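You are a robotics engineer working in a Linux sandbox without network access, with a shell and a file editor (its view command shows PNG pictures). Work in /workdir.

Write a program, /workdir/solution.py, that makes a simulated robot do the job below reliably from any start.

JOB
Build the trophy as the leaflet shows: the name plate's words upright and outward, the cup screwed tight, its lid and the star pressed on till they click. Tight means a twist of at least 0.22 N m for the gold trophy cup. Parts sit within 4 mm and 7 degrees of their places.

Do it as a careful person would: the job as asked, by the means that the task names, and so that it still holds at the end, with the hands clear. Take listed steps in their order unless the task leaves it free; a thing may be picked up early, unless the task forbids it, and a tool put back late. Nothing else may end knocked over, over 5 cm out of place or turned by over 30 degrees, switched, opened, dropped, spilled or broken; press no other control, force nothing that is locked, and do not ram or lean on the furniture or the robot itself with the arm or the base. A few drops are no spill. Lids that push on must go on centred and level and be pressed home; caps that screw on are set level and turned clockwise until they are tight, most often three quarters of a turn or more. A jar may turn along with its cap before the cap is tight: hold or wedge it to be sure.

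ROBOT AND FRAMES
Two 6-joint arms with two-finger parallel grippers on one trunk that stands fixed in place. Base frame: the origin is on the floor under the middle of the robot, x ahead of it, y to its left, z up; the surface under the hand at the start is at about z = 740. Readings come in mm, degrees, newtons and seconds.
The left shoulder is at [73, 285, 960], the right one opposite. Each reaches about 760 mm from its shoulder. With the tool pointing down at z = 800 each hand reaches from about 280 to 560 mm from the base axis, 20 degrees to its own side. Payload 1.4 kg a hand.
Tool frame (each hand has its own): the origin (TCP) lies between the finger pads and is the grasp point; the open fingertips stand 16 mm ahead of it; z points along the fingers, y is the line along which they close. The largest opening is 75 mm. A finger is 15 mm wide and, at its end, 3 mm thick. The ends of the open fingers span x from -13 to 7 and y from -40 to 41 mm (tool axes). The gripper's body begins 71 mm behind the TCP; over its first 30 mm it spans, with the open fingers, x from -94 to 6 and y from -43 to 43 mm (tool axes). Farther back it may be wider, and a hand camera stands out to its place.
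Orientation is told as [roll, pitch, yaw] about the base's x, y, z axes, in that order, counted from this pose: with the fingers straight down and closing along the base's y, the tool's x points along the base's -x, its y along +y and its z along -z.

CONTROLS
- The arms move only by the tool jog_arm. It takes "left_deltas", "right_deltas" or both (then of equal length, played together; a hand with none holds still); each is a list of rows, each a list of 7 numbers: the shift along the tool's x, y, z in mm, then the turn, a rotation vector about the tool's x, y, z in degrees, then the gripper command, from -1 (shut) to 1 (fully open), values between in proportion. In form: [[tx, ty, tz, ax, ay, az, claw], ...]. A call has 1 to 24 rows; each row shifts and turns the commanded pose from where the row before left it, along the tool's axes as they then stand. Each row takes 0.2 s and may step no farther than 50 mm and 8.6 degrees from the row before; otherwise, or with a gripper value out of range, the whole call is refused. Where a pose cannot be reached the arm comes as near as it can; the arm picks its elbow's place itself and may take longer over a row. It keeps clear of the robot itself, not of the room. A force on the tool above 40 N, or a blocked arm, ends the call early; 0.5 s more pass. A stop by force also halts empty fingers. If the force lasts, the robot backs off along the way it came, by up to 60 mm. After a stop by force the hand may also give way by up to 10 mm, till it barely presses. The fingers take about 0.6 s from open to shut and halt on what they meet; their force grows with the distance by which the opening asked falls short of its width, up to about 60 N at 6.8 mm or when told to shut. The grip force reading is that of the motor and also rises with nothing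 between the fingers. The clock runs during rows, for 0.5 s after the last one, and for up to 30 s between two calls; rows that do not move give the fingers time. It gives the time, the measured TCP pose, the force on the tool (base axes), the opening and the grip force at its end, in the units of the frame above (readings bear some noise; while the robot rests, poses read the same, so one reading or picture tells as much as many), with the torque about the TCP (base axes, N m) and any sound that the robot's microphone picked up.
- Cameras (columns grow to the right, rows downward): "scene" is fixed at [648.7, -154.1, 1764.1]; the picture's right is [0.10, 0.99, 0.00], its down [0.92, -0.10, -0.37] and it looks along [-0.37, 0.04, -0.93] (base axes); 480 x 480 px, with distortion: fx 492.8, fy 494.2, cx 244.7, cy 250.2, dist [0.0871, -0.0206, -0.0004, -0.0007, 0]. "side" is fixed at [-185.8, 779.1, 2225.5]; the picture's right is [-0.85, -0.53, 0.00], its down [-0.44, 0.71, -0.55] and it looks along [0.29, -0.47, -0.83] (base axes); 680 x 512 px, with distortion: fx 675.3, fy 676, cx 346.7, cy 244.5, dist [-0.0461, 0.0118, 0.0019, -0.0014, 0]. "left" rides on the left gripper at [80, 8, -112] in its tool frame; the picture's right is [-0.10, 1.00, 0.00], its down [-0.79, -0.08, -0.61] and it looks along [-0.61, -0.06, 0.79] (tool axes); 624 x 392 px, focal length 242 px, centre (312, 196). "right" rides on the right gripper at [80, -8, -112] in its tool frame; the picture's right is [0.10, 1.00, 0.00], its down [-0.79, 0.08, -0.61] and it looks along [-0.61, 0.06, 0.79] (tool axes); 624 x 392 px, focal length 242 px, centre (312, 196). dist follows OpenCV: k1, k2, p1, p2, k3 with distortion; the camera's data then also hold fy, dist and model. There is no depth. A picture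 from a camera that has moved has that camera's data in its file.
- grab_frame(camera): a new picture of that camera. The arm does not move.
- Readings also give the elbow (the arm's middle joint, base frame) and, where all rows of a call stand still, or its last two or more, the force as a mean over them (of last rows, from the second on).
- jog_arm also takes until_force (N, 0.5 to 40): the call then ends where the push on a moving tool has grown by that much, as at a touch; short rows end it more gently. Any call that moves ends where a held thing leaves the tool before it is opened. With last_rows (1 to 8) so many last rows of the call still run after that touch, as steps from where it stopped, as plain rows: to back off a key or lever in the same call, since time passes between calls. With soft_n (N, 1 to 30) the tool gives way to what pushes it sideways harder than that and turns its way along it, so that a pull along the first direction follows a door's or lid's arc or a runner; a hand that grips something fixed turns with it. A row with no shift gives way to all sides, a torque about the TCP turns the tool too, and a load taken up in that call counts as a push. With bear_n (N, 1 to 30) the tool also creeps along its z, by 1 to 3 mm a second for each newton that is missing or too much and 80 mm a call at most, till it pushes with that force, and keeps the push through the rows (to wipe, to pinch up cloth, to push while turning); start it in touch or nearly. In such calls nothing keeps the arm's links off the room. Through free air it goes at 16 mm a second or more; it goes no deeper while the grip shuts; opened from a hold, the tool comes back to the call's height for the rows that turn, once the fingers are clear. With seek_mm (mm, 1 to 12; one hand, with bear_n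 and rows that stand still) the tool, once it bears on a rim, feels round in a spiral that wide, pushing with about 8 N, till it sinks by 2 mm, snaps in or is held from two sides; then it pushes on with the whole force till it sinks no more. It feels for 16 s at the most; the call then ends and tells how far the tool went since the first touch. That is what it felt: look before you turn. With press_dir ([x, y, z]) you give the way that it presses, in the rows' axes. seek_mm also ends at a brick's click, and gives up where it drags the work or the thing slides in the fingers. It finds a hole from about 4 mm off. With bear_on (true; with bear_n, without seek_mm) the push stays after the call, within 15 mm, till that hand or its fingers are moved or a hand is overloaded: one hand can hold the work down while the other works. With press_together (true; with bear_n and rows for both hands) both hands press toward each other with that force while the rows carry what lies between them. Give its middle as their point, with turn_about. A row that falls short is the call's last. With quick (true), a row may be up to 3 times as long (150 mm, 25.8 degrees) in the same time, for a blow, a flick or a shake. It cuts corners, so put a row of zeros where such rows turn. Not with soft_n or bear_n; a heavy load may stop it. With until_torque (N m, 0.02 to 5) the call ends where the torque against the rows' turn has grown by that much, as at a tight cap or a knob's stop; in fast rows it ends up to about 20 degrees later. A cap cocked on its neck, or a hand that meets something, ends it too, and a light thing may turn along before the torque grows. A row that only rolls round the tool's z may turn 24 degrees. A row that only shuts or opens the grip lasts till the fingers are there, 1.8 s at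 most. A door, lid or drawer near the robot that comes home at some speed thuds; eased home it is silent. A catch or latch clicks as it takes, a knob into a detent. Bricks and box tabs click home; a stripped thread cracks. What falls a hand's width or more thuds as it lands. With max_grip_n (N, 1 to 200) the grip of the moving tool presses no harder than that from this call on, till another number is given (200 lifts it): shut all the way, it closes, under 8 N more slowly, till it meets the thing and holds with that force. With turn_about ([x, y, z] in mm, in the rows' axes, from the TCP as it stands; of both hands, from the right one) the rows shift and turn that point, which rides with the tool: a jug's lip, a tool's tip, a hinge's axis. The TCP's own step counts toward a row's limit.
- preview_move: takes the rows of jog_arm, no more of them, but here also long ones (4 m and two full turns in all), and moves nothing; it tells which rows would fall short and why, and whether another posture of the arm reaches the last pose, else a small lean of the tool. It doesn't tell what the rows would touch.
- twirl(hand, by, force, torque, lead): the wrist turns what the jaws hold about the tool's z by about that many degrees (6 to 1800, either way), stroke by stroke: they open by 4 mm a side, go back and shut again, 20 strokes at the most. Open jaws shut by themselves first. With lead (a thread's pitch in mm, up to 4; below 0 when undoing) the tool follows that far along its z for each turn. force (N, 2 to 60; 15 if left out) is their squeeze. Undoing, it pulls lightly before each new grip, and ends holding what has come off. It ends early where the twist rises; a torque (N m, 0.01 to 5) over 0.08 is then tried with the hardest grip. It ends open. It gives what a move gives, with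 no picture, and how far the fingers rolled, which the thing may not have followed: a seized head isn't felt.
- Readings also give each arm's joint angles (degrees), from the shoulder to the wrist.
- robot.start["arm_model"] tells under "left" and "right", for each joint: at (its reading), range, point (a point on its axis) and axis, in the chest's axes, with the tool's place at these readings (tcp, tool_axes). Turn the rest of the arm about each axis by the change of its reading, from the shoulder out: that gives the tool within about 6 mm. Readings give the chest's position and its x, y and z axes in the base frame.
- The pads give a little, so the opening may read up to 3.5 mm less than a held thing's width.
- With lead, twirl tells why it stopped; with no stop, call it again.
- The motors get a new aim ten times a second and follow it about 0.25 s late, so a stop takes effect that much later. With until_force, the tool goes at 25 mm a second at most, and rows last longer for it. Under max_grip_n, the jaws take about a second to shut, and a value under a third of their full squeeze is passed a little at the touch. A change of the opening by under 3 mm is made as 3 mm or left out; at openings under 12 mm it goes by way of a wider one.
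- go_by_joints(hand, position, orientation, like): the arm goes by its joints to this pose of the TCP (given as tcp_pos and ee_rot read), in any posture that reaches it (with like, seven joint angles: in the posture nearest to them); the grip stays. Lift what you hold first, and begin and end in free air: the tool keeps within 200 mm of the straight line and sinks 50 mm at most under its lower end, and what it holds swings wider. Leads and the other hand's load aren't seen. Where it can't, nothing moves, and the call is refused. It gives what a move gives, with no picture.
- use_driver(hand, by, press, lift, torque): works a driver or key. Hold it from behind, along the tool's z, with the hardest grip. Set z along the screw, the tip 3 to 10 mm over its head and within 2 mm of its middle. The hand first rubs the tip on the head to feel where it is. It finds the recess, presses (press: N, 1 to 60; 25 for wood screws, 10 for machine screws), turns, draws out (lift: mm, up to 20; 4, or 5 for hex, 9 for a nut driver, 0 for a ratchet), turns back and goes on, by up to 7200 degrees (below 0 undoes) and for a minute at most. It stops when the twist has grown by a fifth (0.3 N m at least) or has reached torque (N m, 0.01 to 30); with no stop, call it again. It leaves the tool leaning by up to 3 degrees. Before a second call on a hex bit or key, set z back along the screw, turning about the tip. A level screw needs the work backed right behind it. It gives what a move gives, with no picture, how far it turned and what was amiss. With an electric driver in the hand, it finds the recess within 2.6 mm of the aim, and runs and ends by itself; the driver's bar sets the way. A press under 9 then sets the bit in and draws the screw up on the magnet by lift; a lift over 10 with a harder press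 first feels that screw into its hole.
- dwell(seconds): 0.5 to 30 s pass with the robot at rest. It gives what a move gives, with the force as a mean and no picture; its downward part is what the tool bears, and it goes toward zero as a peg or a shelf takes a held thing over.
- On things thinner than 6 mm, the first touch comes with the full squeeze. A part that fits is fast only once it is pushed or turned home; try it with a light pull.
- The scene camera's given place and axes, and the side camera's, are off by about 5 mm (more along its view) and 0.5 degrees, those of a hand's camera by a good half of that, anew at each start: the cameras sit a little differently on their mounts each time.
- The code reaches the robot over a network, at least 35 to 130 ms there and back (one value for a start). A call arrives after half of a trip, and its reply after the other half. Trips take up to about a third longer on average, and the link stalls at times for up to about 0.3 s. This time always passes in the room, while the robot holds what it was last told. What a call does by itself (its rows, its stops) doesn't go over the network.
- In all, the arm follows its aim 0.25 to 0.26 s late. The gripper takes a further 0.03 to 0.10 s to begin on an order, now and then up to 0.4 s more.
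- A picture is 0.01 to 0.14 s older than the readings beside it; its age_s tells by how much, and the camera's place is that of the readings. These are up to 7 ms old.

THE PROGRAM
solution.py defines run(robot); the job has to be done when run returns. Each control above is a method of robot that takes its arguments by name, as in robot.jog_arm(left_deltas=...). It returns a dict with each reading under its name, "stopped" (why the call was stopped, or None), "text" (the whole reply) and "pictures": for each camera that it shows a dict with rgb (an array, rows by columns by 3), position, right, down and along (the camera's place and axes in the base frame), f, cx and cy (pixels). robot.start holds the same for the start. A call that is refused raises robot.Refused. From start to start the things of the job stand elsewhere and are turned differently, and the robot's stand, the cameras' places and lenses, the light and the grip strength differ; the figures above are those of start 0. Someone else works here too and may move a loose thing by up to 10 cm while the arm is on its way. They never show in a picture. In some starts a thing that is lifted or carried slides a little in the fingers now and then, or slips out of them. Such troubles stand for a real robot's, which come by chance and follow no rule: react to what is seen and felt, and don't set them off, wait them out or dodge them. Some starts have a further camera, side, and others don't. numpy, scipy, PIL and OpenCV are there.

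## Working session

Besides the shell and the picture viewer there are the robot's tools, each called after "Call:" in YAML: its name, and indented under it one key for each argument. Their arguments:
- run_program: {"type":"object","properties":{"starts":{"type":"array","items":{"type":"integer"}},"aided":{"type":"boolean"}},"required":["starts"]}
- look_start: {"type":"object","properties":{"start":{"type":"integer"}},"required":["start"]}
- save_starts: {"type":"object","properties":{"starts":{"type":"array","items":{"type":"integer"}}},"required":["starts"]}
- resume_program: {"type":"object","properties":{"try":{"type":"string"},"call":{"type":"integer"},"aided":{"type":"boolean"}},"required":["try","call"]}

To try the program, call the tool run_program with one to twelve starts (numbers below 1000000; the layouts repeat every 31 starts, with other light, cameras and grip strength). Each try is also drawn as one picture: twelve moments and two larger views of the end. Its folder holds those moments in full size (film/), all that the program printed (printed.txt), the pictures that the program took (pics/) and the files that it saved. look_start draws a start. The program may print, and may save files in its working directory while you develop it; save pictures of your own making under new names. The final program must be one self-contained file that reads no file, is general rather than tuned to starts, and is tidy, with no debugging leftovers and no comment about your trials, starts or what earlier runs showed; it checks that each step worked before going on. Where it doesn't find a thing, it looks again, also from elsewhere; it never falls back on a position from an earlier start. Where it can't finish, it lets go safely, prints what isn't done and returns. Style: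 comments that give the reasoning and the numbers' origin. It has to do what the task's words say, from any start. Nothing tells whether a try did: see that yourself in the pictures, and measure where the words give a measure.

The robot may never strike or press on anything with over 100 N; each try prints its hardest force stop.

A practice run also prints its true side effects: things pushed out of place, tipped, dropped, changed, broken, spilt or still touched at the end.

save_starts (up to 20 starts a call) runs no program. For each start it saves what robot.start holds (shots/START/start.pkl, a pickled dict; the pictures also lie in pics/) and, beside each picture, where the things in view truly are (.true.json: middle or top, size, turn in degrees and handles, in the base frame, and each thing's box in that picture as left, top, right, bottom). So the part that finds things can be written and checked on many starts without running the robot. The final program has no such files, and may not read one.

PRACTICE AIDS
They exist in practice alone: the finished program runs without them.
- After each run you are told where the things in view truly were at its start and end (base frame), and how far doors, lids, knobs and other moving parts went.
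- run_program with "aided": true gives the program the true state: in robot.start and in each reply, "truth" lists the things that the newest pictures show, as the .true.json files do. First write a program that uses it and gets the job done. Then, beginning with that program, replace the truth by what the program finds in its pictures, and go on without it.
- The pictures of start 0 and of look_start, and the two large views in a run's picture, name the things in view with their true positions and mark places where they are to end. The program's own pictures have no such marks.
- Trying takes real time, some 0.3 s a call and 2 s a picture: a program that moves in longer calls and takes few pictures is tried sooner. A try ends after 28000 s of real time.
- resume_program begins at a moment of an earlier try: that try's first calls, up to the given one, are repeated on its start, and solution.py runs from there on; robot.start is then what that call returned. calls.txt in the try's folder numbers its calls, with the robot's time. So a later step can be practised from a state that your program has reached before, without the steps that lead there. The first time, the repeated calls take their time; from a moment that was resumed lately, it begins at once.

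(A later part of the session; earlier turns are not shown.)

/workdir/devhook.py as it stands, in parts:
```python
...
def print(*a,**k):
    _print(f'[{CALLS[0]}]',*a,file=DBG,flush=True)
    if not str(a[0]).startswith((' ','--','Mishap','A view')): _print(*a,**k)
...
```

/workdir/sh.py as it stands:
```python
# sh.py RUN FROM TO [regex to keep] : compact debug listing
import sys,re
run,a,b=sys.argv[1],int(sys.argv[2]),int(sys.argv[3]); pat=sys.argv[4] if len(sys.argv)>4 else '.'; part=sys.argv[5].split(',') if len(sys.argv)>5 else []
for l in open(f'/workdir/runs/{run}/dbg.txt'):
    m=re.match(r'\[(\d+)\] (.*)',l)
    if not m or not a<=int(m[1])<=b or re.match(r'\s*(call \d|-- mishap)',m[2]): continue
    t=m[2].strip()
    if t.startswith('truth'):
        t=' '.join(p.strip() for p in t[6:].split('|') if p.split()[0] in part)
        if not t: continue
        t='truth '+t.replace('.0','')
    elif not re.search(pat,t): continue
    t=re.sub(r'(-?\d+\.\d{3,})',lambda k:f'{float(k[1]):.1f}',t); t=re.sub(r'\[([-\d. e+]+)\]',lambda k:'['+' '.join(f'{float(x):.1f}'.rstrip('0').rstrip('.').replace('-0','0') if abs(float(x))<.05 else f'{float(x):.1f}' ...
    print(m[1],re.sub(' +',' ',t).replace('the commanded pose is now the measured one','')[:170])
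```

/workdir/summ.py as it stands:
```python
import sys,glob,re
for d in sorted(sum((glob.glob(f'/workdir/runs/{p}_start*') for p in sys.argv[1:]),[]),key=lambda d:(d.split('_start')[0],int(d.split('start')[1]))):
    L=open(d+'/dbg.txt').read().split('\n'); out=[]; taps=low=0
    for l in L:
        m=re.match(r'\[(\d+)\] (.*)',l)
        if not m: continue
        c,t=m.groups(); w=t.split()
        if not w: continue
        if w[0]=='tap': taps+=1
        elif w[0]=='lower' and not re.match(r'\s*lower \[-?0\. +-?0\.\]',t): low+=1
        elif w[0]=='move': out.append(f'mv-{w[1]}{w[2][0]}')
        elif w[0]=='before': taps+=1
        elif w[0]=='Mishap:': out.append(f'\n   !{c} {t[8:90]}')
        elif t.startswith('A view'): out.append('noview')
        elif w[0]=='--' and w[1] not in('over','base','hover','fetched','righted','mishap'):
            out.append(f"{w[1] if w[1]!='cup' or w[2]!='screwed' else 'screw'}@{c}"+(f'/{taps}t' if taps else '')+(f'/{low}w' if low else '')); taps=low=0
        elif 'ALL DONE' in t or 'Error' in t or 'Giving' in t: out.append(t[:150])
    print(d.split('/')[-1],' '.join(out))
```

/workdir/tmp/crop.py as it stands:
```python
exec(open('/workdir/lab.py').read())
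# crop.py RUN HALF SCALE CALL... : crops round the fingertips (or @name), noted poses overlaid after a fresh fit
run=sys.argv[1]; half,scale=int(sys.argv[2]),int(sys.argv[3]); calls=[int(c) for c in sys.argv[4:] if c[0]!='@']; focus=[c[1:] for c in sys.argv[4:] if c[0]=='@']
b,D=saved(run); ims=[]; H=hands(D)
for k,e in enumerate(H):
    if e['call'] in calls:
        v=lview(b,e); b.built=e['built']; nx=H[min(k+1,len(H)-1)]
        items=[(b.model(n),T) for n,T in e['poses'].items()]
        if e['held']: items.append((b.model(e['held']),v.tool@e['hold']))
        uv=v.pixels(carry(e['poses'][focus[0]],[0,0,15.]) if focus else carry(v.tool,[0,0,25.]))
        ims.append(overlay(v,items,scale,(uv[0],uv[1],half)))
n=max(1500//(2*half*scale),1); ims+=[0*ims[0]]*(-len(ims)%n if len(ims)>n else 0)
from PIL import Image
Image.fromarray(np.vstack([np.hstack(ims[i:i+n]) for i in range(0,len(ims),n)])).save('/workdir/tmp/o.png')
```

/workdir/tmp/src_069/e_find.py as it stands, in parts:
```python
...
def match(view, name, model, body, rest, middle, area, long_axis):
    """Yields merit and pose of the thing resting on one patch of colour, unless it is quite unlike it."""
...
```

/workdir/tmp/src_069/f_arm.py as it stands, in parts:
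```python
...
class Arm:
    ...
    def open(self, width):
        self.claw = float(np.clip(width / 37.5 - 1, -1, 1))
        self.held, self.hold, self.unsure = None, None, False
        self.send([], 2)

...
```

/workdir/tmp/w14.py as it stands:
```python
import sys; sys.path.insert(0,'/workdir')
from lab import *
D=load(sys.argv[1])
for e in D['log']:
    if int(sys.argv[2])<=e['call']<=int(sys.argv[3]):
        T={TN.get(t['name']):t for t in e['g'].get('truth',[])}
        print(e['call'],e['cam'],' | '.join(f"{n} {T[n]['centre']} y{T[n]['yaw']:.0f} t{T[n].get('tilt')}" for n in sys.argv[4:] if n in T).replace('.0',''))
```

Call:
run_program:
  starts: [2,3,4,14,16,17,18,19,20,21]
  aided: true

```text
start 2: the program ran to its end; ended at 1043 s after 611 calls; force stops 0; side effects: none; picture: runs/070_start2/film.png
truly, at the start (base frame, mm): trophy base middle [352.0, -35.0, 824.0], turned -110.0 degrees; silver name plate middle [490.0, 82.0, 763.0], turned -117.0 degrees; white marble drum middle [585.0, 203.0, 749.0], turned 88.0 degrees; gold column dish middle [387.0, -370.0, 746.0], turned 35.0 degrees; blue column middle [484.0, -106.0, 775.0], turned 40.0 degrees; silver column top middle [479.0, -493.0, 748.0], turned -139.0 degrees; gold cup stem middle [270.0, 204.0, 754.0], turned 130.0 degrees; gold trophy cup middle [353.0, -192.0, 769.0], turned 178.0 degrees; gold cup lid middle [482.0, -284.0, 755.0], turned 4.0 degrees; red star middle [478.0, -183.0, 746.0], turned 51.0 degrees; parts stand middle [479.0, 60.0, 747.0], turned -117.0 degrees; leaflet middle [712.0, -162.0, 873.0], turned -92.0 degrees
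truly, at the end (base frame, mm): trophy base middle [259.0, -60.0, 824.0], turned 156.0 degrees; silver name plate middle [276.0, -19.0, 764.0], turned 156.0 degrees; white marble drum middle [258.0, -62.0, 779.0], turned 19.0 degrees; gold column dish middle [258.0, -62.0, 794.0], turned 70.0 degrees; blue column middle [259.0, -62.0, 827.0], turned 25.0 degrees; silver column top middle [259.0, -62.0, 863.0], turned -94.0 degrees; gold cup stem middle [259.0, -62.0, 885.0], turned 77.0 degrees; gold trophy cup middle [258.0, -62.0, 928.0], turned -35.0 degrees; gold cup lid middle [258.0, -62.0, 966.0], turned 58.0 degrees; red star middle [258.0, -62.0, 998.0], turned -20.0 degrees
ALL DONE

start 3: the program ran to its end; ended at 1487 s after 885 calls; force stops 0; side effects: none; picture: runs/070_start3/film.png
truly, at the start (base frame, mm): trophy base middle [511.0, 77.0, 824.0], turned 71.0 degrees; silver name plate middle [656.0, 66.0, 763.0], turned -67.0 degrees; white marble drum middle [535.0, -41.0, 749.0], turned 146.0 degrees; gold column dish middle [569.0, -242.0, 746.0], turned -12.0 degrees; blue column middle [426.0, 220.0, 775.0], turned 158.0 degrees; silver column top middle [546.0, -432.0, 748.0], turned -72.0 degrees; gold cup stem middle [417.0, 288.0, 754.0], turned 175.0 degrees; gold trophy cup middle [409.0, -118.0, 769.0], turned 80.0 degrees; gold cup lid middle [653.0, -246.0, 755.0], turned 17.0 degrees; red star middle [501.0, 229.0, 746.0], turned -135.0 degrees
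truly, at the end (base frame, mm): trophy base middle [408.0, -331.0, 824.0], turned 96.0 degrees; silver name plate middle [452.0, -327.0, 764.0], turned 96.0 degrees; white marble drum middle [406.0, -332.0, 779.0], turned -64.0 degrees; gold column dish middle [406.0, -332.0, 794.0], turned 158.0 degrees; blue column middle [406.0, -332.0, 827.0], turned -100.0 degrees; silver column top middle [405.0, -332.0, 864.0], turned 125.0 degrees; gold cup stem middle [405.0, -332.0, 885.0], turned -86.0 degrees; gold trophy cup middle [405.0, -331.0, 928.0], turned 40.0 degrees; gold cup lid middle [405.0, -331.0, 967.0], turned 15.0 degrees; red star middle [405.0, -331.0, 998.0], turned 97.0 degrees
ALL DONE

start 4: the program ran to its end; ended at 1529 s after 846 calls; force stops 0; side effects: none; picture: runs/070_start4/film.png
truly, at the start (base frame, mm): trophy base middle [280.0, -112.0, 824.0], turned -68.0 degrees; silver name plate middle [452.0, 154.0, 763.0], turned -88.0 degrees; white marble drum middle [384.0, 172.0, 749.0], turned 93.0 degrees; gold column dish middle [462.0, -328.0, 746.0], turned -117.0 degrees; blue column middle [265.0, 433.0, 775.0], turned 2.0 degrees; silver column top middle [451.0, -88.0, 748.0], turned 149.0 degrees; gold cup stem middle [216.0, 178.0, 754.0], turned -50.0 degrees; gold trophy cup middle [401.0, -167.0, 769.0], turned -88.0 degrees; gold cup lid middle [330.0, 5.0, 755.0], turned 27.0 degrees; red star middle [468.0, 3.0, 746.0], turned 60.0 degrees; parts stand middle [454.0, 129.0, 747.0], turned -88.0 degrees; leaflet middle [646.0, -21.0, 873.0], turned -88.0 degrees
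truly, at the end (base frame, mm): trophy base middle [249.0, -146.0, 824.0], turned 130.0 degrees; silver name plate middle [283.0, -117.0, 764.0], turned 130.0 degrees; white marble drum middle [247.0, -148.0, 779.0], turned 57.0 degrees; gold column dish middle [247.0, -148.0, 794.0], turned -125.0 degrees; blue column middle [246.0, -148.0, 827.0], turned -146.0 degrees; silver column top middle [246.0, -147.0, 863.0], turned 103.0 degrees; gold cup stem middle [247.0, -147.0, 885.0], turned 38.0 degrees; gold trophy cup middle [247.0, -148.0, 928.0], turned 37.0 degrees; gold cup lid middle [247.0, -148.0, 966.0], turned 21.0 degrees; red star middle [247.0, -148.0, 998.0], turned -49.0 degrees
ALL DONE

start 14: the program ran to its end; ended at 1502 s after 944 calls; force stops 0; side effects: none; picture: runs/070_start14/film.png
truly, at the start (base frame, mm): trophy base middle [456.0, -114.0, 824.0], turned 177.0 degrees; silver name plate middle [467.0, 117.0, 763.0], turned -78.0 degrees; white marble drum middle [421.0, 256.0, 749.0], turned -167.0 degrees; gold column dish middle [259.0, -124.0, 746.0], turned -162.0 degrees; blue column middle [551.0, 202.0, 775.0], turned 79.0 degrees; silver column top middle [268.0, 60.0, 748.0], turned 138.0 degrees; gold cup stem middle [388.0, -2.0, 754.0], turned 80.0 degrees; gold trophy cup middle [421.0, -275.0, 769.0], turned 95.0 degrees; gold cup lid middle [290.0, -35.0, 755.0], turned 165.0 degrees; red star middle [350.0, 105.0, 746.0], turned -3.0 degrees; parts stand middle [472.0, 92.0, 747.0], turned -78.0 degrees; leaflet middle [739.0, 44.0, 873.0], turned -93.0 degrees
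truly, at the end (base frame, mm): trophy base middle [260.0, 496.0, 824.0], turned -35.0 degrees; silver name plate middle [234.0, 459.0, 764.0], turned -35.0 degrees; white marble drum middle [261.0, 498.0, 779.0], turned 132.0 degrees; gold column dish middle [261.0, 498.0, 794.0], turned -151.0 degrees; blue column middle [261.0, 498.0, 827.0], turned 26.0 degrees; silver column top middle [261.0, 498.0, 864.0], turned 123.0 degrees; gold cup stem middle [261.0, 498.0, 885.0], turned 44.0 degrees; gold trophy cup middle [261.0, 498.0, 928.0], turned -85.0 degrees; gold cup lid middle [261.0, 498.0, 967.0], turned -79.0 degrees; red star middle [261.0, 498.0, 998.0], turned -34.0 degrees
ALL DONE

start 16: the program ran to its end; ended at 1376 s after 792 calls; force stops 0; side effects: none; picture: runs/070_start16/film.png
truly, at the start (base frame, mm): trophy base middle [575.0, 62.0, 824.0], turned 148.0 degrees; silver name plate middle [407.0, 200.0, 763.0], turned -46.0 degrees; white marble drum middle [521.0, -100.0, 749.0], turned 31.0 degrees; gold column dish middle [586.0, -242.0, 746.0], turned -36.0 degrees; blue column middle [327.0, -6.0, 775.0], turned 137.0 degrees; silver column top middle [706.0, -102.0, 748.0], turned -116.0 degrees; gold cup stem middle [430.0, -69.0, 754.0], turned 152.0 degrees; gold trophy cup middle [450.0, -191.0, 769.0], turned 48.0 degrees; gold cup lid middle [484.0, -5.0, 755.0], turned -157.0 degrees; red star middle [275.0, 55.0, 746.0], turned -30.0 degrees; parts stand middle [424.0, 182.0, 747.0], turned -46.0 degrees
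truly, at the end (base frame, mm): trophy base middle [283.0, 173.0, 824.0], turned -121.0 degrees; silver name plate middle [244.0, 195.0, 764.0], turned -121.0 degrees; white marble drum middle [285.0, 171.0, 779.0], turned -61.0 degrees; gold column dish middle [285.0, 171.0, 794.0], turned -99.0 degrees; blue column middle [285.0, 170.0, 827.0], turned 42.0 degrees; silver column top middle [285.0, 171.0, 864.0], turned 175.0 degrees; gold cup stem middle [285.0, 171.0, 885.0], turned 51.0 degrees; gold trophy cup middle [285.0, 172.0, 928.0], turned 159.0 degrees; gold cup lid middle [285.0, 172.0, 967.0], turned -157.0 degrees; red star middle [285.0, 172.0, 998.0], turned -122.0 degrees; stock carton middle [382.0, 622.0, 785.0], turned -52.0 degrees; parts stand middle [422.0, 181.0, 747.0], turned -47.0 degrees
ALL DONE

start 17: the program ran to its end; ended at 1098 s after 632 calls; force stops 0; side effects: none; picture: runs/070_start17/film.png
truly, at the start (base frame, mm): trophy base middle [477.0, 128.0, 824.0], turned -156.0 degrees; silver name plate middle [653.0, 97.0, 763.0], turned -85.0 degrees; white marble drum middle [557.0, -145.0, 749.0], turned 118.0 degrees; gold column dish middle [647.0, -239.0, 746.0], turned -113.0 degrees; blue column middle [434.0, -69.0, 775.0], turned 155.0 degrees; silver column top middle [356.0, -50.0, 748.0], turned 136.0 degrees; gold cup stem middle [539.0, -72.0, 754.0], turned -162.0 degrees; gold trophy cup middle [343.0, -408.0, 769.0], turned 51.0 degrees; gold cup lid middle [440.0, -358.0, 755.0], turned 145.0 degrees; red star middle [323.0, 29.0, 746.0], turned -142.0 degrees; parts stand middle [656.0, 72.0, 747.0], turned -85.0 degrees
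truly, at the end (base frame, mm): trophy base middle [351.0, -186.0, 824.0], turned 118.0 degrees; silver name plate middle [389.0, -164.0, 764.0], turned 118.0 degrees; white marble drum middle [348.0, -187.0, 779.0], turned 26.0 degrees; gold column dish middle [348.0, -187.0, 794.0], turned 167.0 degrees; blue column middle [347.0, -187.0, 827.0], turned 44.0 degrees; silver column top middle [348.0, -187.0, 864.0], turned 21.0 degrees; gold cup stem middle [348.0, -187.0, 885.0], turned 72.0 degrees; gold trophy cup middle [348.0, -187.0, 928.0], turned 151.0 degrees; gold cup lid middle [348.0, -187.0, 966.0], turned 172.0 degrees; red star middle [348.0, -187.0, 998.0], turned -60.0 degrees
ALL DONE

start 18: the program ran to its end; ended at 1349 s after 799 calls; force stops 0; side effects: none; picture: runs/070_start18/film.png
truly, at the start (base frame, mm): trophy base middle [387.0, 2.0, 824.0], turned 148.0 degrees; silver name plate middle [559.0, 271.0, 763.0], turned -89.0 degrees; white marble drum middle [405.0, 115.0, 749.0], turned 3.0 degrees; gold column dish middle [525.0, -67.0, 746.0], turned 88.0 degrees; blue column middle [415.0, 234.0, 775.0], turned 74.0 degrees; silver column top middle [541.0, -202.0, 748.0], turned -116.0 degrees; gold cup stem middle [616.0, 64.0, 754.0], turned -27.0 degrees; gold trophy cup middle [510.0, 38.0, 769.0], turned 5.0 degrees; gold cup lid middle [437.0, -268.0, 755.0], turned 121.0 degrees; red star middle [356.0, 412.0, 746.0], turned -122.0 degrees; parts stand middle [560.0, 246.0, 747.0], turned -89.0 degrees
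truly, at the end (base frame, mm): trophy base middle [296.0, -156.0, 824.0], turned 126.0 degrees; silver name plate middle [332.0, -131.0, 764.0], turned 126.0 degrees; white marble drum middle [294.0, -157.0, 779.0], turned -98.0 degrees; gold column dish middle [294.0, -157.0, 794.0], turned 0.0 degrees; blue column middle [294.0, -157.0, 827.0], turned -92.0 degrees; silver column top middle [294.0, -157.0, 863.0], turned 163.0 degrees; gold cup stem middle [294.0, -157.0, 885.0], turned 158.0 degrees; gold trophy cup middle [294.0, -158.0, 928.0], turned 58.0 degrees; gold cup lid middle [294.0, -158.0, 966.0], turned 150.0 degrees; red star middle [294.0, -158.0, 998.0], turned -54.0 degrees; parts stand middle [559.0, 246.0, 747.0], turned -89.0 degrees
ALL DONE

start 19: the program ran to its end; ended at 1277 s after 716 calls; force stops 0; side effects: none; picture: runs/070_start19/film.png
truly, at the start (base frame, mm): trophy base middle [495.0, -37.0, 824.0], turned -39.0 degrees; silver name plate middle [570.0, 187.0, 763.0], turned -112.0 degrees; white marble drum middle [435.0, 226.0, 749.0], turned -83.0 degrees; gold column dish middle [309.0, -208.0, 746.0], turned -158.0 degrees; blue column middle [372.0, 302.0, 775.0], turned 83.0 degrees; silver column top middle [320.0, -96.0, 748.0], turned -124.0 degrees; gold cup stem middle [275.0, 34.0, 754.0], turned 49.0 degrees; gold trophy cup middle [618.0, -105.0, 769.0], turned 59.0 degrees; gold cup lid middle [485.0, -309.0, 755.0], turned -164.0 degrees; red star middle [464.0, 343.0, 746.0], turned -39.0 degrees; parts stand middle [561.0, 164.0, 747.0], turned -112.0 degrees
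truly, at the end (base frame, mm): trophy base middle [292.0, 149.0, 824.0], turned 68.0 degrees; silver name plate middle [333.0, 133.0, 764.0], turned 68.0 degrees; white marble drum middle [291.0, 151.0, 779.0], turned 118.0 degrees; gold column dish middle [290.0, 150.0, 794.0], turned 88.0 degrees; blue column middle [291.0, 149.0, 827.0], turned -96.0 degrees; silver column top middle [290.0, 150.0, 863.0], turned 114.0 degrees; gold cup stem middle [290.0, 150.0, 885.0], turned -93.0 degrees; gold trophy cup middle [290.0, 150.0, 928.0], turned 100.0 degrees; gold cup lid middle [290.0, 150.0, 966.0], turned -93.0 degrees; red star middle [290.0, 150.0, 998.0], turned -111.0 degrees
ALL DONE

start 20: the program ran to its end; ended at 1112 s after 663 calls; force stops 0; side effects: none; picture: runs/070_start20/film.png
truly, at the start (base frame, mm): trophy base middle [541.0, -21.0, 824.0], turned 174.0 degrees; silver name plate middle [424.0, 173.0, 763.0], turned -91.0 degrees; white marble drum middle [323.0, 227.0, 749.0], turned -77.0 degrees; gold column dish middle [376.0, -356.0, 746.0], turned 170.0 degrees; blue column middle [483.0, 314.0, 775.0], turned -27.0 degrees; silver column top middle [383.0, -248.0, 748.0], turned 180.0 degrees; gold cup stem middle [378.0, -31.0, 754.0], turned 2.0 degrees; gold trophy cup middle [407.0, -163.0, 769.0], turned -78.0 degrees; gold cup lid middle [502.0, -208.0, 755.0], turned 26.0 degrees; red star middle [440.0, 7.0, 746.0], turned -171.0 degrees; parts stand middle [424.0, 148.0, 747.0], turned -91.0 degrees
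truly, at the end (base frame, mm): trophy base middle [295.0, -124.0, 824.0], turned 145.0 degrees; silver name plate middle [320.0, -87.0, 764.0], turned 145.0 degrees; white marble drum middle [293.0, -126.0, 779.0], turned -142.0 degrees; gold column dish middle [293.0, -127.0, 794.0], turned 163.0 degrees; blue column middle [293.0, -127.0, 827.0], turned -158.0 degrees; silver column top middle [293.0, -127.0, 863.0], turned 167.0 degrees; gold cup stem middle [294.0, -127.0, 885.0], turned -20.0 degrees; gold trophy cup middle [294.0, -127.0, 928.0], turned 29.0 degrees; gold cup lid middle [294.0, -127.0, 966.0], turned 51.0 degrees; red star middle [294.0, -127.0, 998.0], turned -33.0 degrees; parts stand middle [424.0, 148.0, 747.0], turned -91.0 degrees
ALL DONE

start 21: the program ran to its end; ended at 1227 s after 686 calls; force stops 0; side effects: none; picture: runs/070_start21/film.png
truly, at the start (base frame, mm): trophy base middle [410.0, -79.0, 824.0], turned -96.0 degrees; silver name plate middle [623.0, 91.0, 763.0], turned -97.0 degrees; white marble drum middle [544.0, 210.0, 749.0], turned 159.0 degrees; gold column dish middle [548.0, -315.0, 746.0], turned -60.0 degrees; blue column middle [537.0, -49.0, 775.0], turned 159.0 degrees; silver column top middle [432.0, -342.0, 748.0], turned 148.0 degrees; gold cup stem middle [541.0, 39.0, 754.0], turned 3.0 degrees; gold trophy cup middle [598.0, -461.0, 769.0], turned 111.0 degrees; gold cup lid middle [497.0, -197.0, 755.0], turned -87.0 degrees; red star middle [636.0, -95.0, 746.0], turned -34.0 degrees; parts stand middle [621.0, 66.0, 747.0], turned -97.0 degrees
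truly, at the end (base frame, mm): trophy base middle [334.0, -268.0, 824.0], turned 100.0 degrees; silver name plate middle [376.0, -260.0, 764.0], turned 100.0 degrees; white marble drum middle [331.0, -269.0, 779.0], turned -24.0 degrees; gold column dish middle [331.0, -269.0, 794.0], turned 177.0 degrees; blue column middle [331.0, -269.0, 827.0], turned 5.0 degrees; silver column top middle [331.0, -269.0, 863.0], turned 38.0 degrees; gold cup stem middle [331.0, -269.0, 885.0], turned -142.0 degrees; gold trophy cup middle [331.0, -268.0, 928.0], turned 142.0 degrees; gold cup lid middle [331.0, -268.0, 966.0], turned -93.0 degrees; red star middle [331.0, -268.0, 998.0], turned -79.0 degrees
ALL DONE
```

```bash
cd /workdir && python summ.py 070 && diff -r src tmp/src_069 | head -60
```

```text
070_start2 kit@55 mv-basel name@106/1t drum@142/2t dish@184/2t column@214 top@256/2t/4w stem@294/2t/2w cup@331/4t screw@489 lid@535/2t met@566 star@603/2t ALL DONE
070_start3 kit@55 mv-basel name@112/1t mv-baser drum@168/2t dish@203/2t mv-columnl column@253 
   !266 the fingers did not close on the top as they should. top@314/2t mv-steml 
   !339 the stem is not where it was. stem@398/2t/4w cup@466/12t screw@624 mv-lidr lid@714/2t met@744 
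   !762 the right arm stopped: stopped in row 21 (right hand): the held thing left the too mv-starr met@828 star@877/5t ALL DONE
070_start4 kit@55 mv-baser name@114/1t drum@160/3t dish@197/2t mv-columnl 
   !201 the column is not where it was. mv-columnl column@271 top@313/4t stem@358/4t cup@392/4t screw@552 lid@598/2t met@627 
   !642 the left arm stopped: stopped in row 5 (right hand): the held thing left the tool; mv-starr 
   !693 the right arm stopped: stopped in row 13 (right hand): the held thing left the too mv-starr 
   !752 the left arm stopped: stopped in row 5 (left hand): the held thing left the tool;  met@800 star@838/2t ALL DONE
070_start14 kit@55 mv-baser 
   !79 the base is not where it was. name@131/1t mv-basel 
   !157 the drum is not where it was. drum@262/15t dish@319/5t/5w 
   !393 the column does not go into the dish. mv-columnl column@451 top@509/7t stem@584/11t/2w mv-cupr cup@637/3t screw@789 lid@852/2t met@878 star@936/6t ALL DONE
070_start16 kit@55 mv-basel mv-basel name@136/1t mv-druml drum@200/2t mv-dishr dish@262/2t column@292 mv-topr top@348/2t stem@383/2t mv-cupr cup@460/9t screw@612 lid@682/2t mv-starl met@735 star@784/5t ALL DONE
070_start17 kit@55 mv-basel name@108/1t drum@145/2t dish@184/2t 
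   !187 the column is not where it was. column@231 top@267/2t stem@303/2t cup@333/2t screw@488 lid@553/2t met@582 star@624/3t ALL DONE
070_start18 kit@55 mv-baser name@107/1t drum@147/2t dish@185/2t mv-columnl column@237 top@358/21t mv-steml stem@422/2t/4w cup@455/2t screw@610 lid@678/2t 
   !694 the star is not where it was. met@752 star@791/3t ALL DONE
070_start19 kit@55 mv-basel name@108/1t drum@142/2t dish@182/2t column@213 top@249/2t stem@282/2t mv-cupr cup@362/9t screw@520 mv-lidr lid@616/3t mv-starl met@668 star@708/3t ALL DONE
070_start20 kit@55 mv-baser name@108/1t drum@147/2t 
   !150 the dish is not where it was. dish@206/2t mv-columnl column@270 top@303/2t stem@334/2t cup@387/9t screw@546 lid@588/2t met@616 star@655/2t ALL DONE
070_start21 kit@55 name@85/1t mv-baser mv-druml drum@174/5t dish@211/3t column@242 
   !245 the top is not where it was. top@295/3t stem@330/2t cup@368/4t screw@522 lid@588/2t mv-starr met@639 star@678/3t ALL DONE
diff -r src/h_bench.py tmp/src_069/h_bench.py
264c264
<         if arm.held == 'base' or fit.support > 0.6:
---
>         if arm.held == 'base' or fit.support > 0.6 and arm.held != 'plate':
266,267c266,269
<         # An outline looks much the same at another tilt, so a sudden swivel is only believed if all else fails.
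<         swivels = (0,) if fit.support > 0.45 and arm.held != 'star' else (0, 10, -10, 20, -20, 32, -32, 45, -45)
---
>         # The plate is seen face on, where a swivel hardly spoils the fit; a round part's outline
>         # looks much the same at a mirrored tilt, so a swivel is only believed if all else fails.
>         slides = (0,) if fit.support > 0.6 else (0, 8, 16, 24)
>         swivels = (0,) if fit.support > 0.45 and arm.held in ROUND else (0, 10, -10, 20, -20, 32, -32, 45, -45)
269d270
<         spread = (2, 1.5, 1.5, turns[0], 5 if len(swivels) > 1 else turns[1], turns[2])
271,272c272,273
<                    for slide in (0, 8, 16, 24) for degrees in swivels]
<         other = max((view.fit(model, guess, spread, 8, pivot=pads) for guess in guesses),
---
>                    for slide in slides for degrees in swivels]
>         other = max((view.fit(model, guess, (2, 1.5, 1.5, turns[0], 5, turns[2]), 8, pivot=pads) for guess in guesses),
diff -r src/i_hands.py tmp/src_069/i_hands.py
55c55
<          'stem': [Grip(26, 4, 24, 60, 6), by_foot(2, 5, 32)],
---
>          'stem': [Grip(26, 4, 24, 40, 6), by_foot(2, 5, 32)],
244d243
<         spare = np.minimum(spare, spots[:, 0] - SHELF[0] - 32)
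271c270
<         spots = np.mgrid[280:521:60, -120:121:80, 900:1061:80].reshape(3, -1).T
---
>         spots = np.mgrid[280:461:60, -120:121:80, 900:1061:80].reshape(3, -1).T
276,278c275
<         # A part is passed well inside the table's edge, so that it would stay within reach if it fell.
<         prices += np.minimum(np.maximum(130 - self.room.lookup(self.room.table, place(tools)), 0) / 30, 4) ** 2
<         tools, prices = tools[prices < 40], prices[prices < 40]
---
>         tools, prices = tools[prices < 30], prices[prices < 30]
diff -r src/j_job.py tmp/src_069/j_job.py
193,195c193
<         for misses in range(32):
<             if misses > 1:
<                 self.observe(arm)               # each tap may swivel the part a little between the pads
---
>         for _ in range(32):
```

```bash
cd /workdir && python sh.py 070_start4 606 805 'Mishap|move|hold star|held out|pass|shut|--|>' star | cut -c1-150; python tmp/w14.py 070_start4 615 645 star; python sh.py 070_start3 722 765 'Mishap|move|hold star|held out|pass|shut|--|>' star | cut -c1-150
```

```text
607 pass 18.0 [295 -10.5 1037.5] [42.3 -10.7 116 23.1 52.5 -58.5] [40.9 -32.6 136.7 3.7 60 -31.7]
620 shut star 21.2 [2 -1.8 2.7] [-0.4 -0.7 -0.2]
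622 hold star 0.69 [-0.2 -0.2 -0.2] [-0.5 -0.8 -0.5] 21.2
622 -- fetched call 622 clock 1083.6 cpu 120
625 hold star 0.76 [-0.2 -0.1 -0.1] [-0.1 -0.2 -0.2] 21.2
627 -- met call 627 clock 1096.9 cpu 120
628 held out 0.7 [-1 -2.1 -0.4] [1.2 -0.7 -0.4]
632 held out 0.73 [-0.5 -1.1 0.9] [0.7 -0.4 0]
639 shut star 34.8 [0.4 0.7 0.3] [0.3 -0.3 1.5]
642 Mishap: the left arm stopped: stopped in row 5 (right hand): the held thing left the tool; .
642 fit_star>bring>hand_over>withdraw>line>_traced>follow>send
643 truth star [364, -207, 746] y-174 t95
679 move star right 0.0 [341.2 -21.2 747.9] -135.0 95.5
689 shut star 48.1 [0.5 -0.3 2.8] [0.1 -0.1 0.3]
691 hold star 0.78 [0.3 0 0.1] [-1.4 2.7 0] 48.1
693 Mishap: the right arm stopped: stopped in row 13 (right hand): the held thing left the tool; .
693 fit_star>bring>hand_over>relay>lay>move>set_down>travel>swing>_traced>follow>send
694 truth star [431, -131, 746] y-171 t95
717 move star right 0.1 [341.2 -21.2 747.9] -135.0 95.5
729 shut star 48.1 [-2 -0.4 3.2] [0.1 -0.1 0.4]
731 hold star 0.77 [0 0.1 -0.1] [-2.3 -1.1 -0.4] 48.1
734 hold star 0.82 [-0.1 0 -0.1] [0.2 -1.2 -0.4] 48.1
740 pass 14.9 [294.8 148.3 875.9] [4.3 27 116.1 60.2 48.6 51] [63.5 16.6 135.5 -45.9 89.5 2.1]
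750 shut star 21.2 [0.2 0.2 5.4] [-0.4 -0.3 0]
752 Mishap: the left arm stopped: stopped in row 5 (left hand): the held thing left the tool; .
752 fit_star>bring>hand_over>fetch>line>_traced>follow>send
753 truth star [334, 4, 746] y-129 t95
779 pass 14.9 [294.8 148.3 875.9] [4.3 27 116.1 60.2 48.6 51] [63.5 16.6 135.5 -45.9 89.5 2.1]
792 shut star 21.2 [-0.8 1 5.3] [0.1 0.1 -0.1]
794 hold star 0.66 [-0.9 0.1 0.7] [0.9 -0.6 -0.8] 21.2
794 -- fetched call 794 clock 1450.0 cpu 189
797 hold star 0.71 [1.2 -0.2 -0.7] [-1.4 1.8 0.5] 21.2
800 -- met call 800 clock 1466.0 cpu 189
801 held out 0.73 [1.4 1 0.2] [0.8 0 -0.1]
805 held out 0.74 [0.1 0.6 0.3] [0.8 0.3 -0.3]
622 left star [467, 3, 761] y60 t95
625 left star [288, -22, 1052] y-11 t52
628 right star [288, -22, 1052] y-11 t52
632 right star [288, -22, 1052] y-11 t52
643 scene star [364, -207, 746] y-174 t95
724 pass 17.4 [476.7 148.6 957.5] [-0.2 35.3 82.4 59.4 37.8 69] [42.5 25.2 102.2 -18.6 66.1 -29.1]
736 shut star 21.3 [-0.2 0.2 5] [0.1 -0.1 0.2]
738 hold star 0.65 [-0.8 -0.1 -0.3] [-0.2 1.2 -0.4] 21.3
738 -- fetched call 738 clock 1238.8 cpu 135
741 hold star 0.72 [0.7 0 -0.8] [-0.1 -0.2 0.1] 21.3
744 -- met call 744 clock 1255.5 cpu 135
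745 held out 0.79 [-0.1 -1 0.9] [0.1 0 0.4]
749 held out 0.76 [0.4 -0.4 0.6] [0.8 0 -0.5]
755 shut star 34.8 [-0.4 0.9 -0.3] [0.2 -0.3 -0.1]
760 hold star 0.85 [0 -0.1 0.3] [-0.1 -0.1 0] 34.8
762 Mishap: the right arm stopped: stopped in row 21 (right hand): the held thing left the tool; .
762 fit_star>bring>travel>swing>_traced>follow>send
763 truth star [495, -192, 746] y-67 t95
```

```bash
cd /workdir && python3 - <<'EOF'
import glob,re,collections
n=collections.Counter(); drops=[]
for f in sorted(glob.glob('runs/0[4-7]*/dbg.txt')):
    last=None
    for l in open(f):
        m=re.match(r'\[(\d+)\]\s+shut (\w+) ([\d.]+) \[([^\]]+)\]',l)
        if m:
            w=float(m[3]); last=(m[2],round(w/7) if m[2]=='star' else 0,int(m[1]),w); n[last[:2]]+=1
        if 'Mishap' in l and 'left the tool' in l and last:
            c=int(re.match(r'\[(\d+)',l)[1]); drops.append((last[:2],f.split('/')[1],c-last[2],last[3]))
for k in sorted(n): print(k,n[k],[d[1:] for d in drops if d[0]==k])
EOF
```

```text
('base', 0) 103 [('051_start25', 4, 5.2), ('051_start7', 4, 5.0), ('051_start7', 4, 5.0)]
('column', 0) 108 [('048_start12', 893, 38.9), ('051_start26', 4, 38.3)]
('cup', 0) 93 [('061_start12', 4, 53.8)]
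('dish', 0) 75 []
('drum', 0) 91 [('051_start26', 4, 53.8)]
('lid', 0) 98 [('046_start4', 4, 14.8), ('065_start3', 4, 14.0)]
('plate', 0) 91 []
('star', 0) 2 []
('star', 3) 52 [('061_start29', 4, 21.8), ('065_start3', 4, 21.3), ('065_start3', 5, 21.3), ('070_start4', 2, 21.2)]
('star', 4) 1 []
('star', 5) 116 [('041_start0', 20, 35.0), ('041_start0', 105, 35.1), ('046_start3', 43, 35.6), ('047_start3', 75, 34.8), ('047_start3', 12, 34.8), ('048_start10', 13, 34.6), ('048_start10', 11, 35.0), ('048_start11', 43, 35.3), ('048_start11', 11, 35.1), ('048_start11', 11, 35.3), ('048_start15', 13, 35.2), ('048_start15', 11, 34.8), ('048_start15', 11, 34.4), ('048_start15', 11, 34.8), ('048_start7', 11, 34.7), ('048_start7', 4, 35.0), ('070_start3', 7, 34.8), ('070_start4', 3, 34.8)]
('star', 7) 7 [('070_start4', 4, 48.1)]
('stem', 0) 86 []
('top', 0) 76 [('051_start7', 4, 46.2)]
```

```bash
cd /workdir && for x in "3 339 stem" "4 201 column" "14 79 base" "14 157 drum" "17 187 column" "18 694 star" "20 150 dish" "21 245 top" "3 266 top"; do set -- $x; echo "== $x"; python tmp/w14.py 070_start$1 $(($2-45)) $(($2+1)) $3 | awk 'NF>3{k=$4$5; if(k!=p) print; p=k}'; done; python sh.py 070_start14 56 400 'move|bring|dipped|wall|down|deeper|sight base|Mishap' | cut -c1-100 | head -90
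```

```text
== 3 339 stem
295 right stem [417, 288, 754] y175 t0
326 left stem [416, 288, 771] y176 t0
329 left stem [378, 19, 779] y130 t1
335 left stem [376, 20, 754] y132 t0
339 right stem [419, 59, 754] y132 t0
== 4 201 column
160 right column [265, 433, 775] y2 t0
201 left column [255, 363, 775] y2 t0
== 14 79 base
35 right base [456, -114, 824] y177 t0
68 right base [457, -114, 842] y177 t0
72 right base [269, 203, 860] y0 t11
79 right base [259, 212, 824] y-2 t0
== 14 157 drum
112 right drum [421, 256, 749] y-167 t0
157 left drum [431, 341, 749] y-169 t0
== 17 187 column
145 right column [434, -69, 775] y155 t0
187 right column [471, -142, 775] y155 t0
== 18 694 star
655 right star [356, 412, 746] y-122 t95
694 left star [366, 482, 746] y-122 t95
== 20 150 dish
108 left dish [376, -356, 746] y170 t0
150 right dish [313, -307, 746] y170 t0
== 21 245 top
211 right top [432, -342, 748] y148 t0
245 right top [491, -360, 748] y147 t0
== 3 266 top
225 left top [546, -432, 748] y-72 t0
267 scene top [548, -420, 748] y-70 t0
59 sight base 0.87 0.83 [-0.5 1.5 0.4] [0.1 -0.1 0.1]
79 sight base 0.24 0.29 [-3.4 -3 -0.3] [0 0 -0.5]
79 sight base 0.48 0.56 [-2.9 36.9 -0.2] [0.1 0.2 -1.1]
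79 Mishap: the base is not where it was.
79 insert_plate>turn_base_for_plate>move>set_down>locate
89 sight base 0.23 0.3 [0.7 15 0] [0 0 -0.9]
89 sight base 0.88 0.84 [-15.7 15.8 -0.1] [0 0 -1.9]
91 sight base 0.0 0.0 [0 0 0] [0 0 0]
91 sight base 0.0 0.0 [0 0 0] [0 0 0]
93 sight base 0.0 0.0 [0 0 0] [0 0 0]
93 sight base 0.0 0.0 [0 0 0] [0 0 0]
96 sight base 0.85 0.79 [-15.4 16.6 1.6] [0 0.1 -1.5]
96 sight base 0.85 0.79 [-15.4 16.6 1.6] [0 0.1 -1.5]
98 sight base 0.5 0.48 [-14 9.7 1.2] [0 0 -1.6]
98 sight base 0.85 0.73 [-14 17.8 1.7] [0.1 0.1 -1.7]
100 sight base 0.87 0.82 [-15 14.3 0.4] [0 0 -2.2]
115 sight base 0.82 0.79 [-1.1 0.8 2.9] [0 0 0.4]
119 sight base 0.81 0.76 [0.1 -0.3 2.8] [0 0 -0.1]
131 sight base 0.83 0.72 [1.1 1.5 1.1] [0 -0.1 -0.6]
131 move base left 0.7 [240 520 740] 75.0 0.0
136 sight base 0.8 0.78 [-0.2 -0.8 -0.1] [0.1 -0.1 0.4]
154 sight base 0.75 0.79 [0.9 -0.1 2] [0.1 0 -0.6]
154 bring drum left 0.0 0 285
157 Mishap: the drum is not where it was.
157 thread>bring>fetch>locate
165 sight base 0.7 0.73 [0.8 0.9 1] [0.1 0 -0.1]
170 bring drum left 0.0 0 286
184 sight base 0.77 0.81 [-1.9 -1.8 3] [0.1 0 0.2]
188 sight base 0.79 0.81 [1.2 0.7 1.7] [0.1 0 0]
252 deeper [2.3 -3 -3.9] [-0.8 0.1 -0.7]
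262 sight base 0.71 0.76 [-0.5 0.8 2.3] [0.1 0 0.1]
262 bring dish left 0.0 0 285
280 sight base 0.77 0.72 [0.6 -1.6 3] [0.3 0.2 -0.1]
284 sight base 0.75 0.72 [-0.6 0.2 3.2] [0.2 0.2 0]
303 deeper [0.7 -1.2 -5.8] [1.3 0 0.2]
319 sight base 0.76 0.62 [-0.5 1.6 2.4] [0.1 0.1 0.1]
319 bring column left 0.2 10 285
335 sight base 0.73 0.78 [0.9 1 -0.2] [0.1 0 0.3]
340 sight base 0.74 0.79 [0.5 -0.8 -0.1] [0.1 0.1 -0.3]
342 sight base 0.67 0.75 [0.7 -0.7 0.4] [0.1 0.2 -0.3]
346 dipped [6 -3.3 3.6] [0.4 0 6.2]
347 wall [1.8 0 3.1] [0 -0.6 2.6]
348 down [-0.1 -0.1 0.7] [-2.6 -1 11.3]
350 sight base 0.66 0.74 [0.6 -0.1 1.6] [0.1 0.1 -0.9]
355 dipped [-3.9 6.6 2.4] [-0.2 -0.6 3.9]
356 wall [-1 3.4 2.7] [-0.1 -0.8 3.5]
357 down [-0.1 4 0.5] [-0.1 0.2 7.1]
359 sight base 0.66 0.75 [-0.3 0.5 1.1] [0 0.1 0.8]
364 dipped [6.2 -2.3 3.5] [0 -0.9 6.7]
365 wall [1.9 1.3 3.9] [-1.1 -3.2 2]
366 down [2.4 1 1.3] [-1.4 -0.7 10.8]
368 sight base 0.66 0.75 [0.3 0.1 1.3] [0 0.1 0]
373 dipped [-3.8 6.5 3] [0.2 -1.6 5.7]
374 wall [-1.8 4.2 3.2] [-1.9 0.8 4.3]
375 down [-2.2 6 1.6] [0 0 10.4]
377 sight base 0.67 0.75 [0.2 -0.3 1.4] [0 0.1 -0.1]
382 dipped [6 -2.2 3.2] [-1.1 0.1 6.9]
383 wall [4.6 -0.2 3.3] [0.3 -0.5 3.9]
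384 down [4.2 1.6 1.2] [-0.8 -1 7.4]
386 sight base 0.65 0.74 [-0.8 0.9 1.5] [0 0.1 0.2]
391 dipped [-3.8 6 2.3] [-1.5 -0.1 6.8]
392 wall [-2.7 4.2 2.4] [-0.8 0.6 4]
393 down [-2.4 5.9 1.4] [-0.6 0 10.7]
393 Mishap: the column does not go into the dish.
400 sight base 0.7 0.77 [-2 0.1 0.8] [0 0 0.1]
```

```bash
cd /workdir && python sh.py 070_start14 319 452 'hold|other|shut|dipped|move|bring' | cut -c1-100 | head -50; python tmp/w14.py 070_start14 319 395 column dish base; python tmp/crop.py 070_start14 90 2 332 335 342 350 359 386 402 404
```

```text
319 bring column left 0.2 10 285
330 shut column 39.1 [-3.6 0.9 -0.4] [0.3 0.6 -0.9]
332 hold column 0.82 [1.6 0 -1.4] [0 0 0] 39.1
335 hold column 0.86 [0.2 0 0.2] [-0.1 0.9 0] 39.1
340 hold column 0.88 [0 0 0.1] [0 0 0] 39.1
342 hold column 0.82 [0.3 0 -0.1] [0 0.2 0] 39.1
346 dipped [6 -3.3 3.6] [0.4 0 6.2]
350 hold column 0.81 [-0.9 0.2 0.2] [-0.2 -1 0] 39.0
355 dipped [-3.9 6.6 2.4] [-0.2 -0.6 3.9]
359 hold column 0.81 [-0.1 0.1 -0.1] [-0.1 -0.2 0] 39.0
364 dipped [6.2 -2.3 3.5] [0 -0.9 6.7]
368 hold column 0.8 [-0.2 0.1 0] [-0.1 -0.3 0] 39.0
373 dipped [-3.8 6.5 3] [0.2 -1.6 5.7]
377 hold column 0.8 [0.9 0 -0.3] [-0.1 1 0] 38.9
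382 dipped [6 -2.2 3.2] [-1.1 0.1 6.9]
386 hold column 0.81 [0 0 -0.1] [-0.1 0 0] 38.9
391 dipped [-3.8 6 2.3] [-1.5 -0.1 6.8]
400 hold column 0.85 [0.7 -0.1 0] [0.1 1.1 0] 38.9
402 hold column 0.84 [0 0 0.1] [0 0 0] 38.9
411 move column left 0.6 [320 380 740] 30.0 9.4
414 hold column 0.84 [2.2 0.1 -1.8] [-0.1 0.8 0] 38.9
420 bring column left 0.2 10 285
430 shut column 38.9 [1.2 1.4 0.3] [0.6 0 0]
432 hold column 0.81 [0.1 0.3 -1.3] [-0.2 -0.3 0] 38.9
434 hold column 0.84 [0.2 0 0.1] [-0.2 0.7 0] 38.9
439 hold column 0.85 [0 0.1 0.1] [-0.1 0.1 0] 38.9
441 hold column 0.82 [0.2 0 0] [0 0.2 0] 38.9
446 dipped [4.7 -5.7 3.4] [-0.3 0.1 5.7]
451 bring top left 0.0 0 286
319 left column [551, 202, 775] y79 t0 | dish [259, 516, 794] y-43 t0 | base [262, 516, 824] y75 t0
322 left column [551, 202, 775] y79 t0 | dish [259, 516, 794] y-43 t0 | base [262, 516, 824] y75 t0
332 left column [547, 204, 790] y79 t1 | dish [259, 516, 794] y-43 t0 | base [262, 516, 824] y75 t0
335 left column [258, 521, 966] y138 t2 | dish [259, 516, 794] y-43 t0 | base [262, 516, 824] y75 t0
340 left column [257, 521, 950] y139 t2 | dish [259, 516, 794] y-43 t0 | base [262, 516, 824] y75 t0
342 left column [259, 519, 843] y139 t1 | dish [259, 516, 794] y-43 t0 | base [262, 516, 824] y75 t0
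350 left column [259, 517, 841] y139 t2 | dish [259, 516, 794] y-41 t0 | base [262, 516, 824] y75 t0
359 left column [258, 518, 840] y139 t1 | dish [260, 517, 794] y-41 t0 | base [262, 516, 824] y75 t0
368 left column [258, 515, 841] y140 t2 | dish [260, 517, 794] y-41 t0 | base [262, 516, 824] y75 t0
377 left column [257, 516, 841] y140 t2 | dish [260, 517, 794] y-41 t0 | base [262, 516, 824] y75 t0
386 left column [260, 516, 839] y140 t2 | dish [260, 518, 794] y-41 t0 | base [262, 516, 824] y75 t0
394 scene column [258, 524, 835] y140 t0 | dish [260, 518, 794] y-41 t0 | base [262, 516, 824] y75 t0
```

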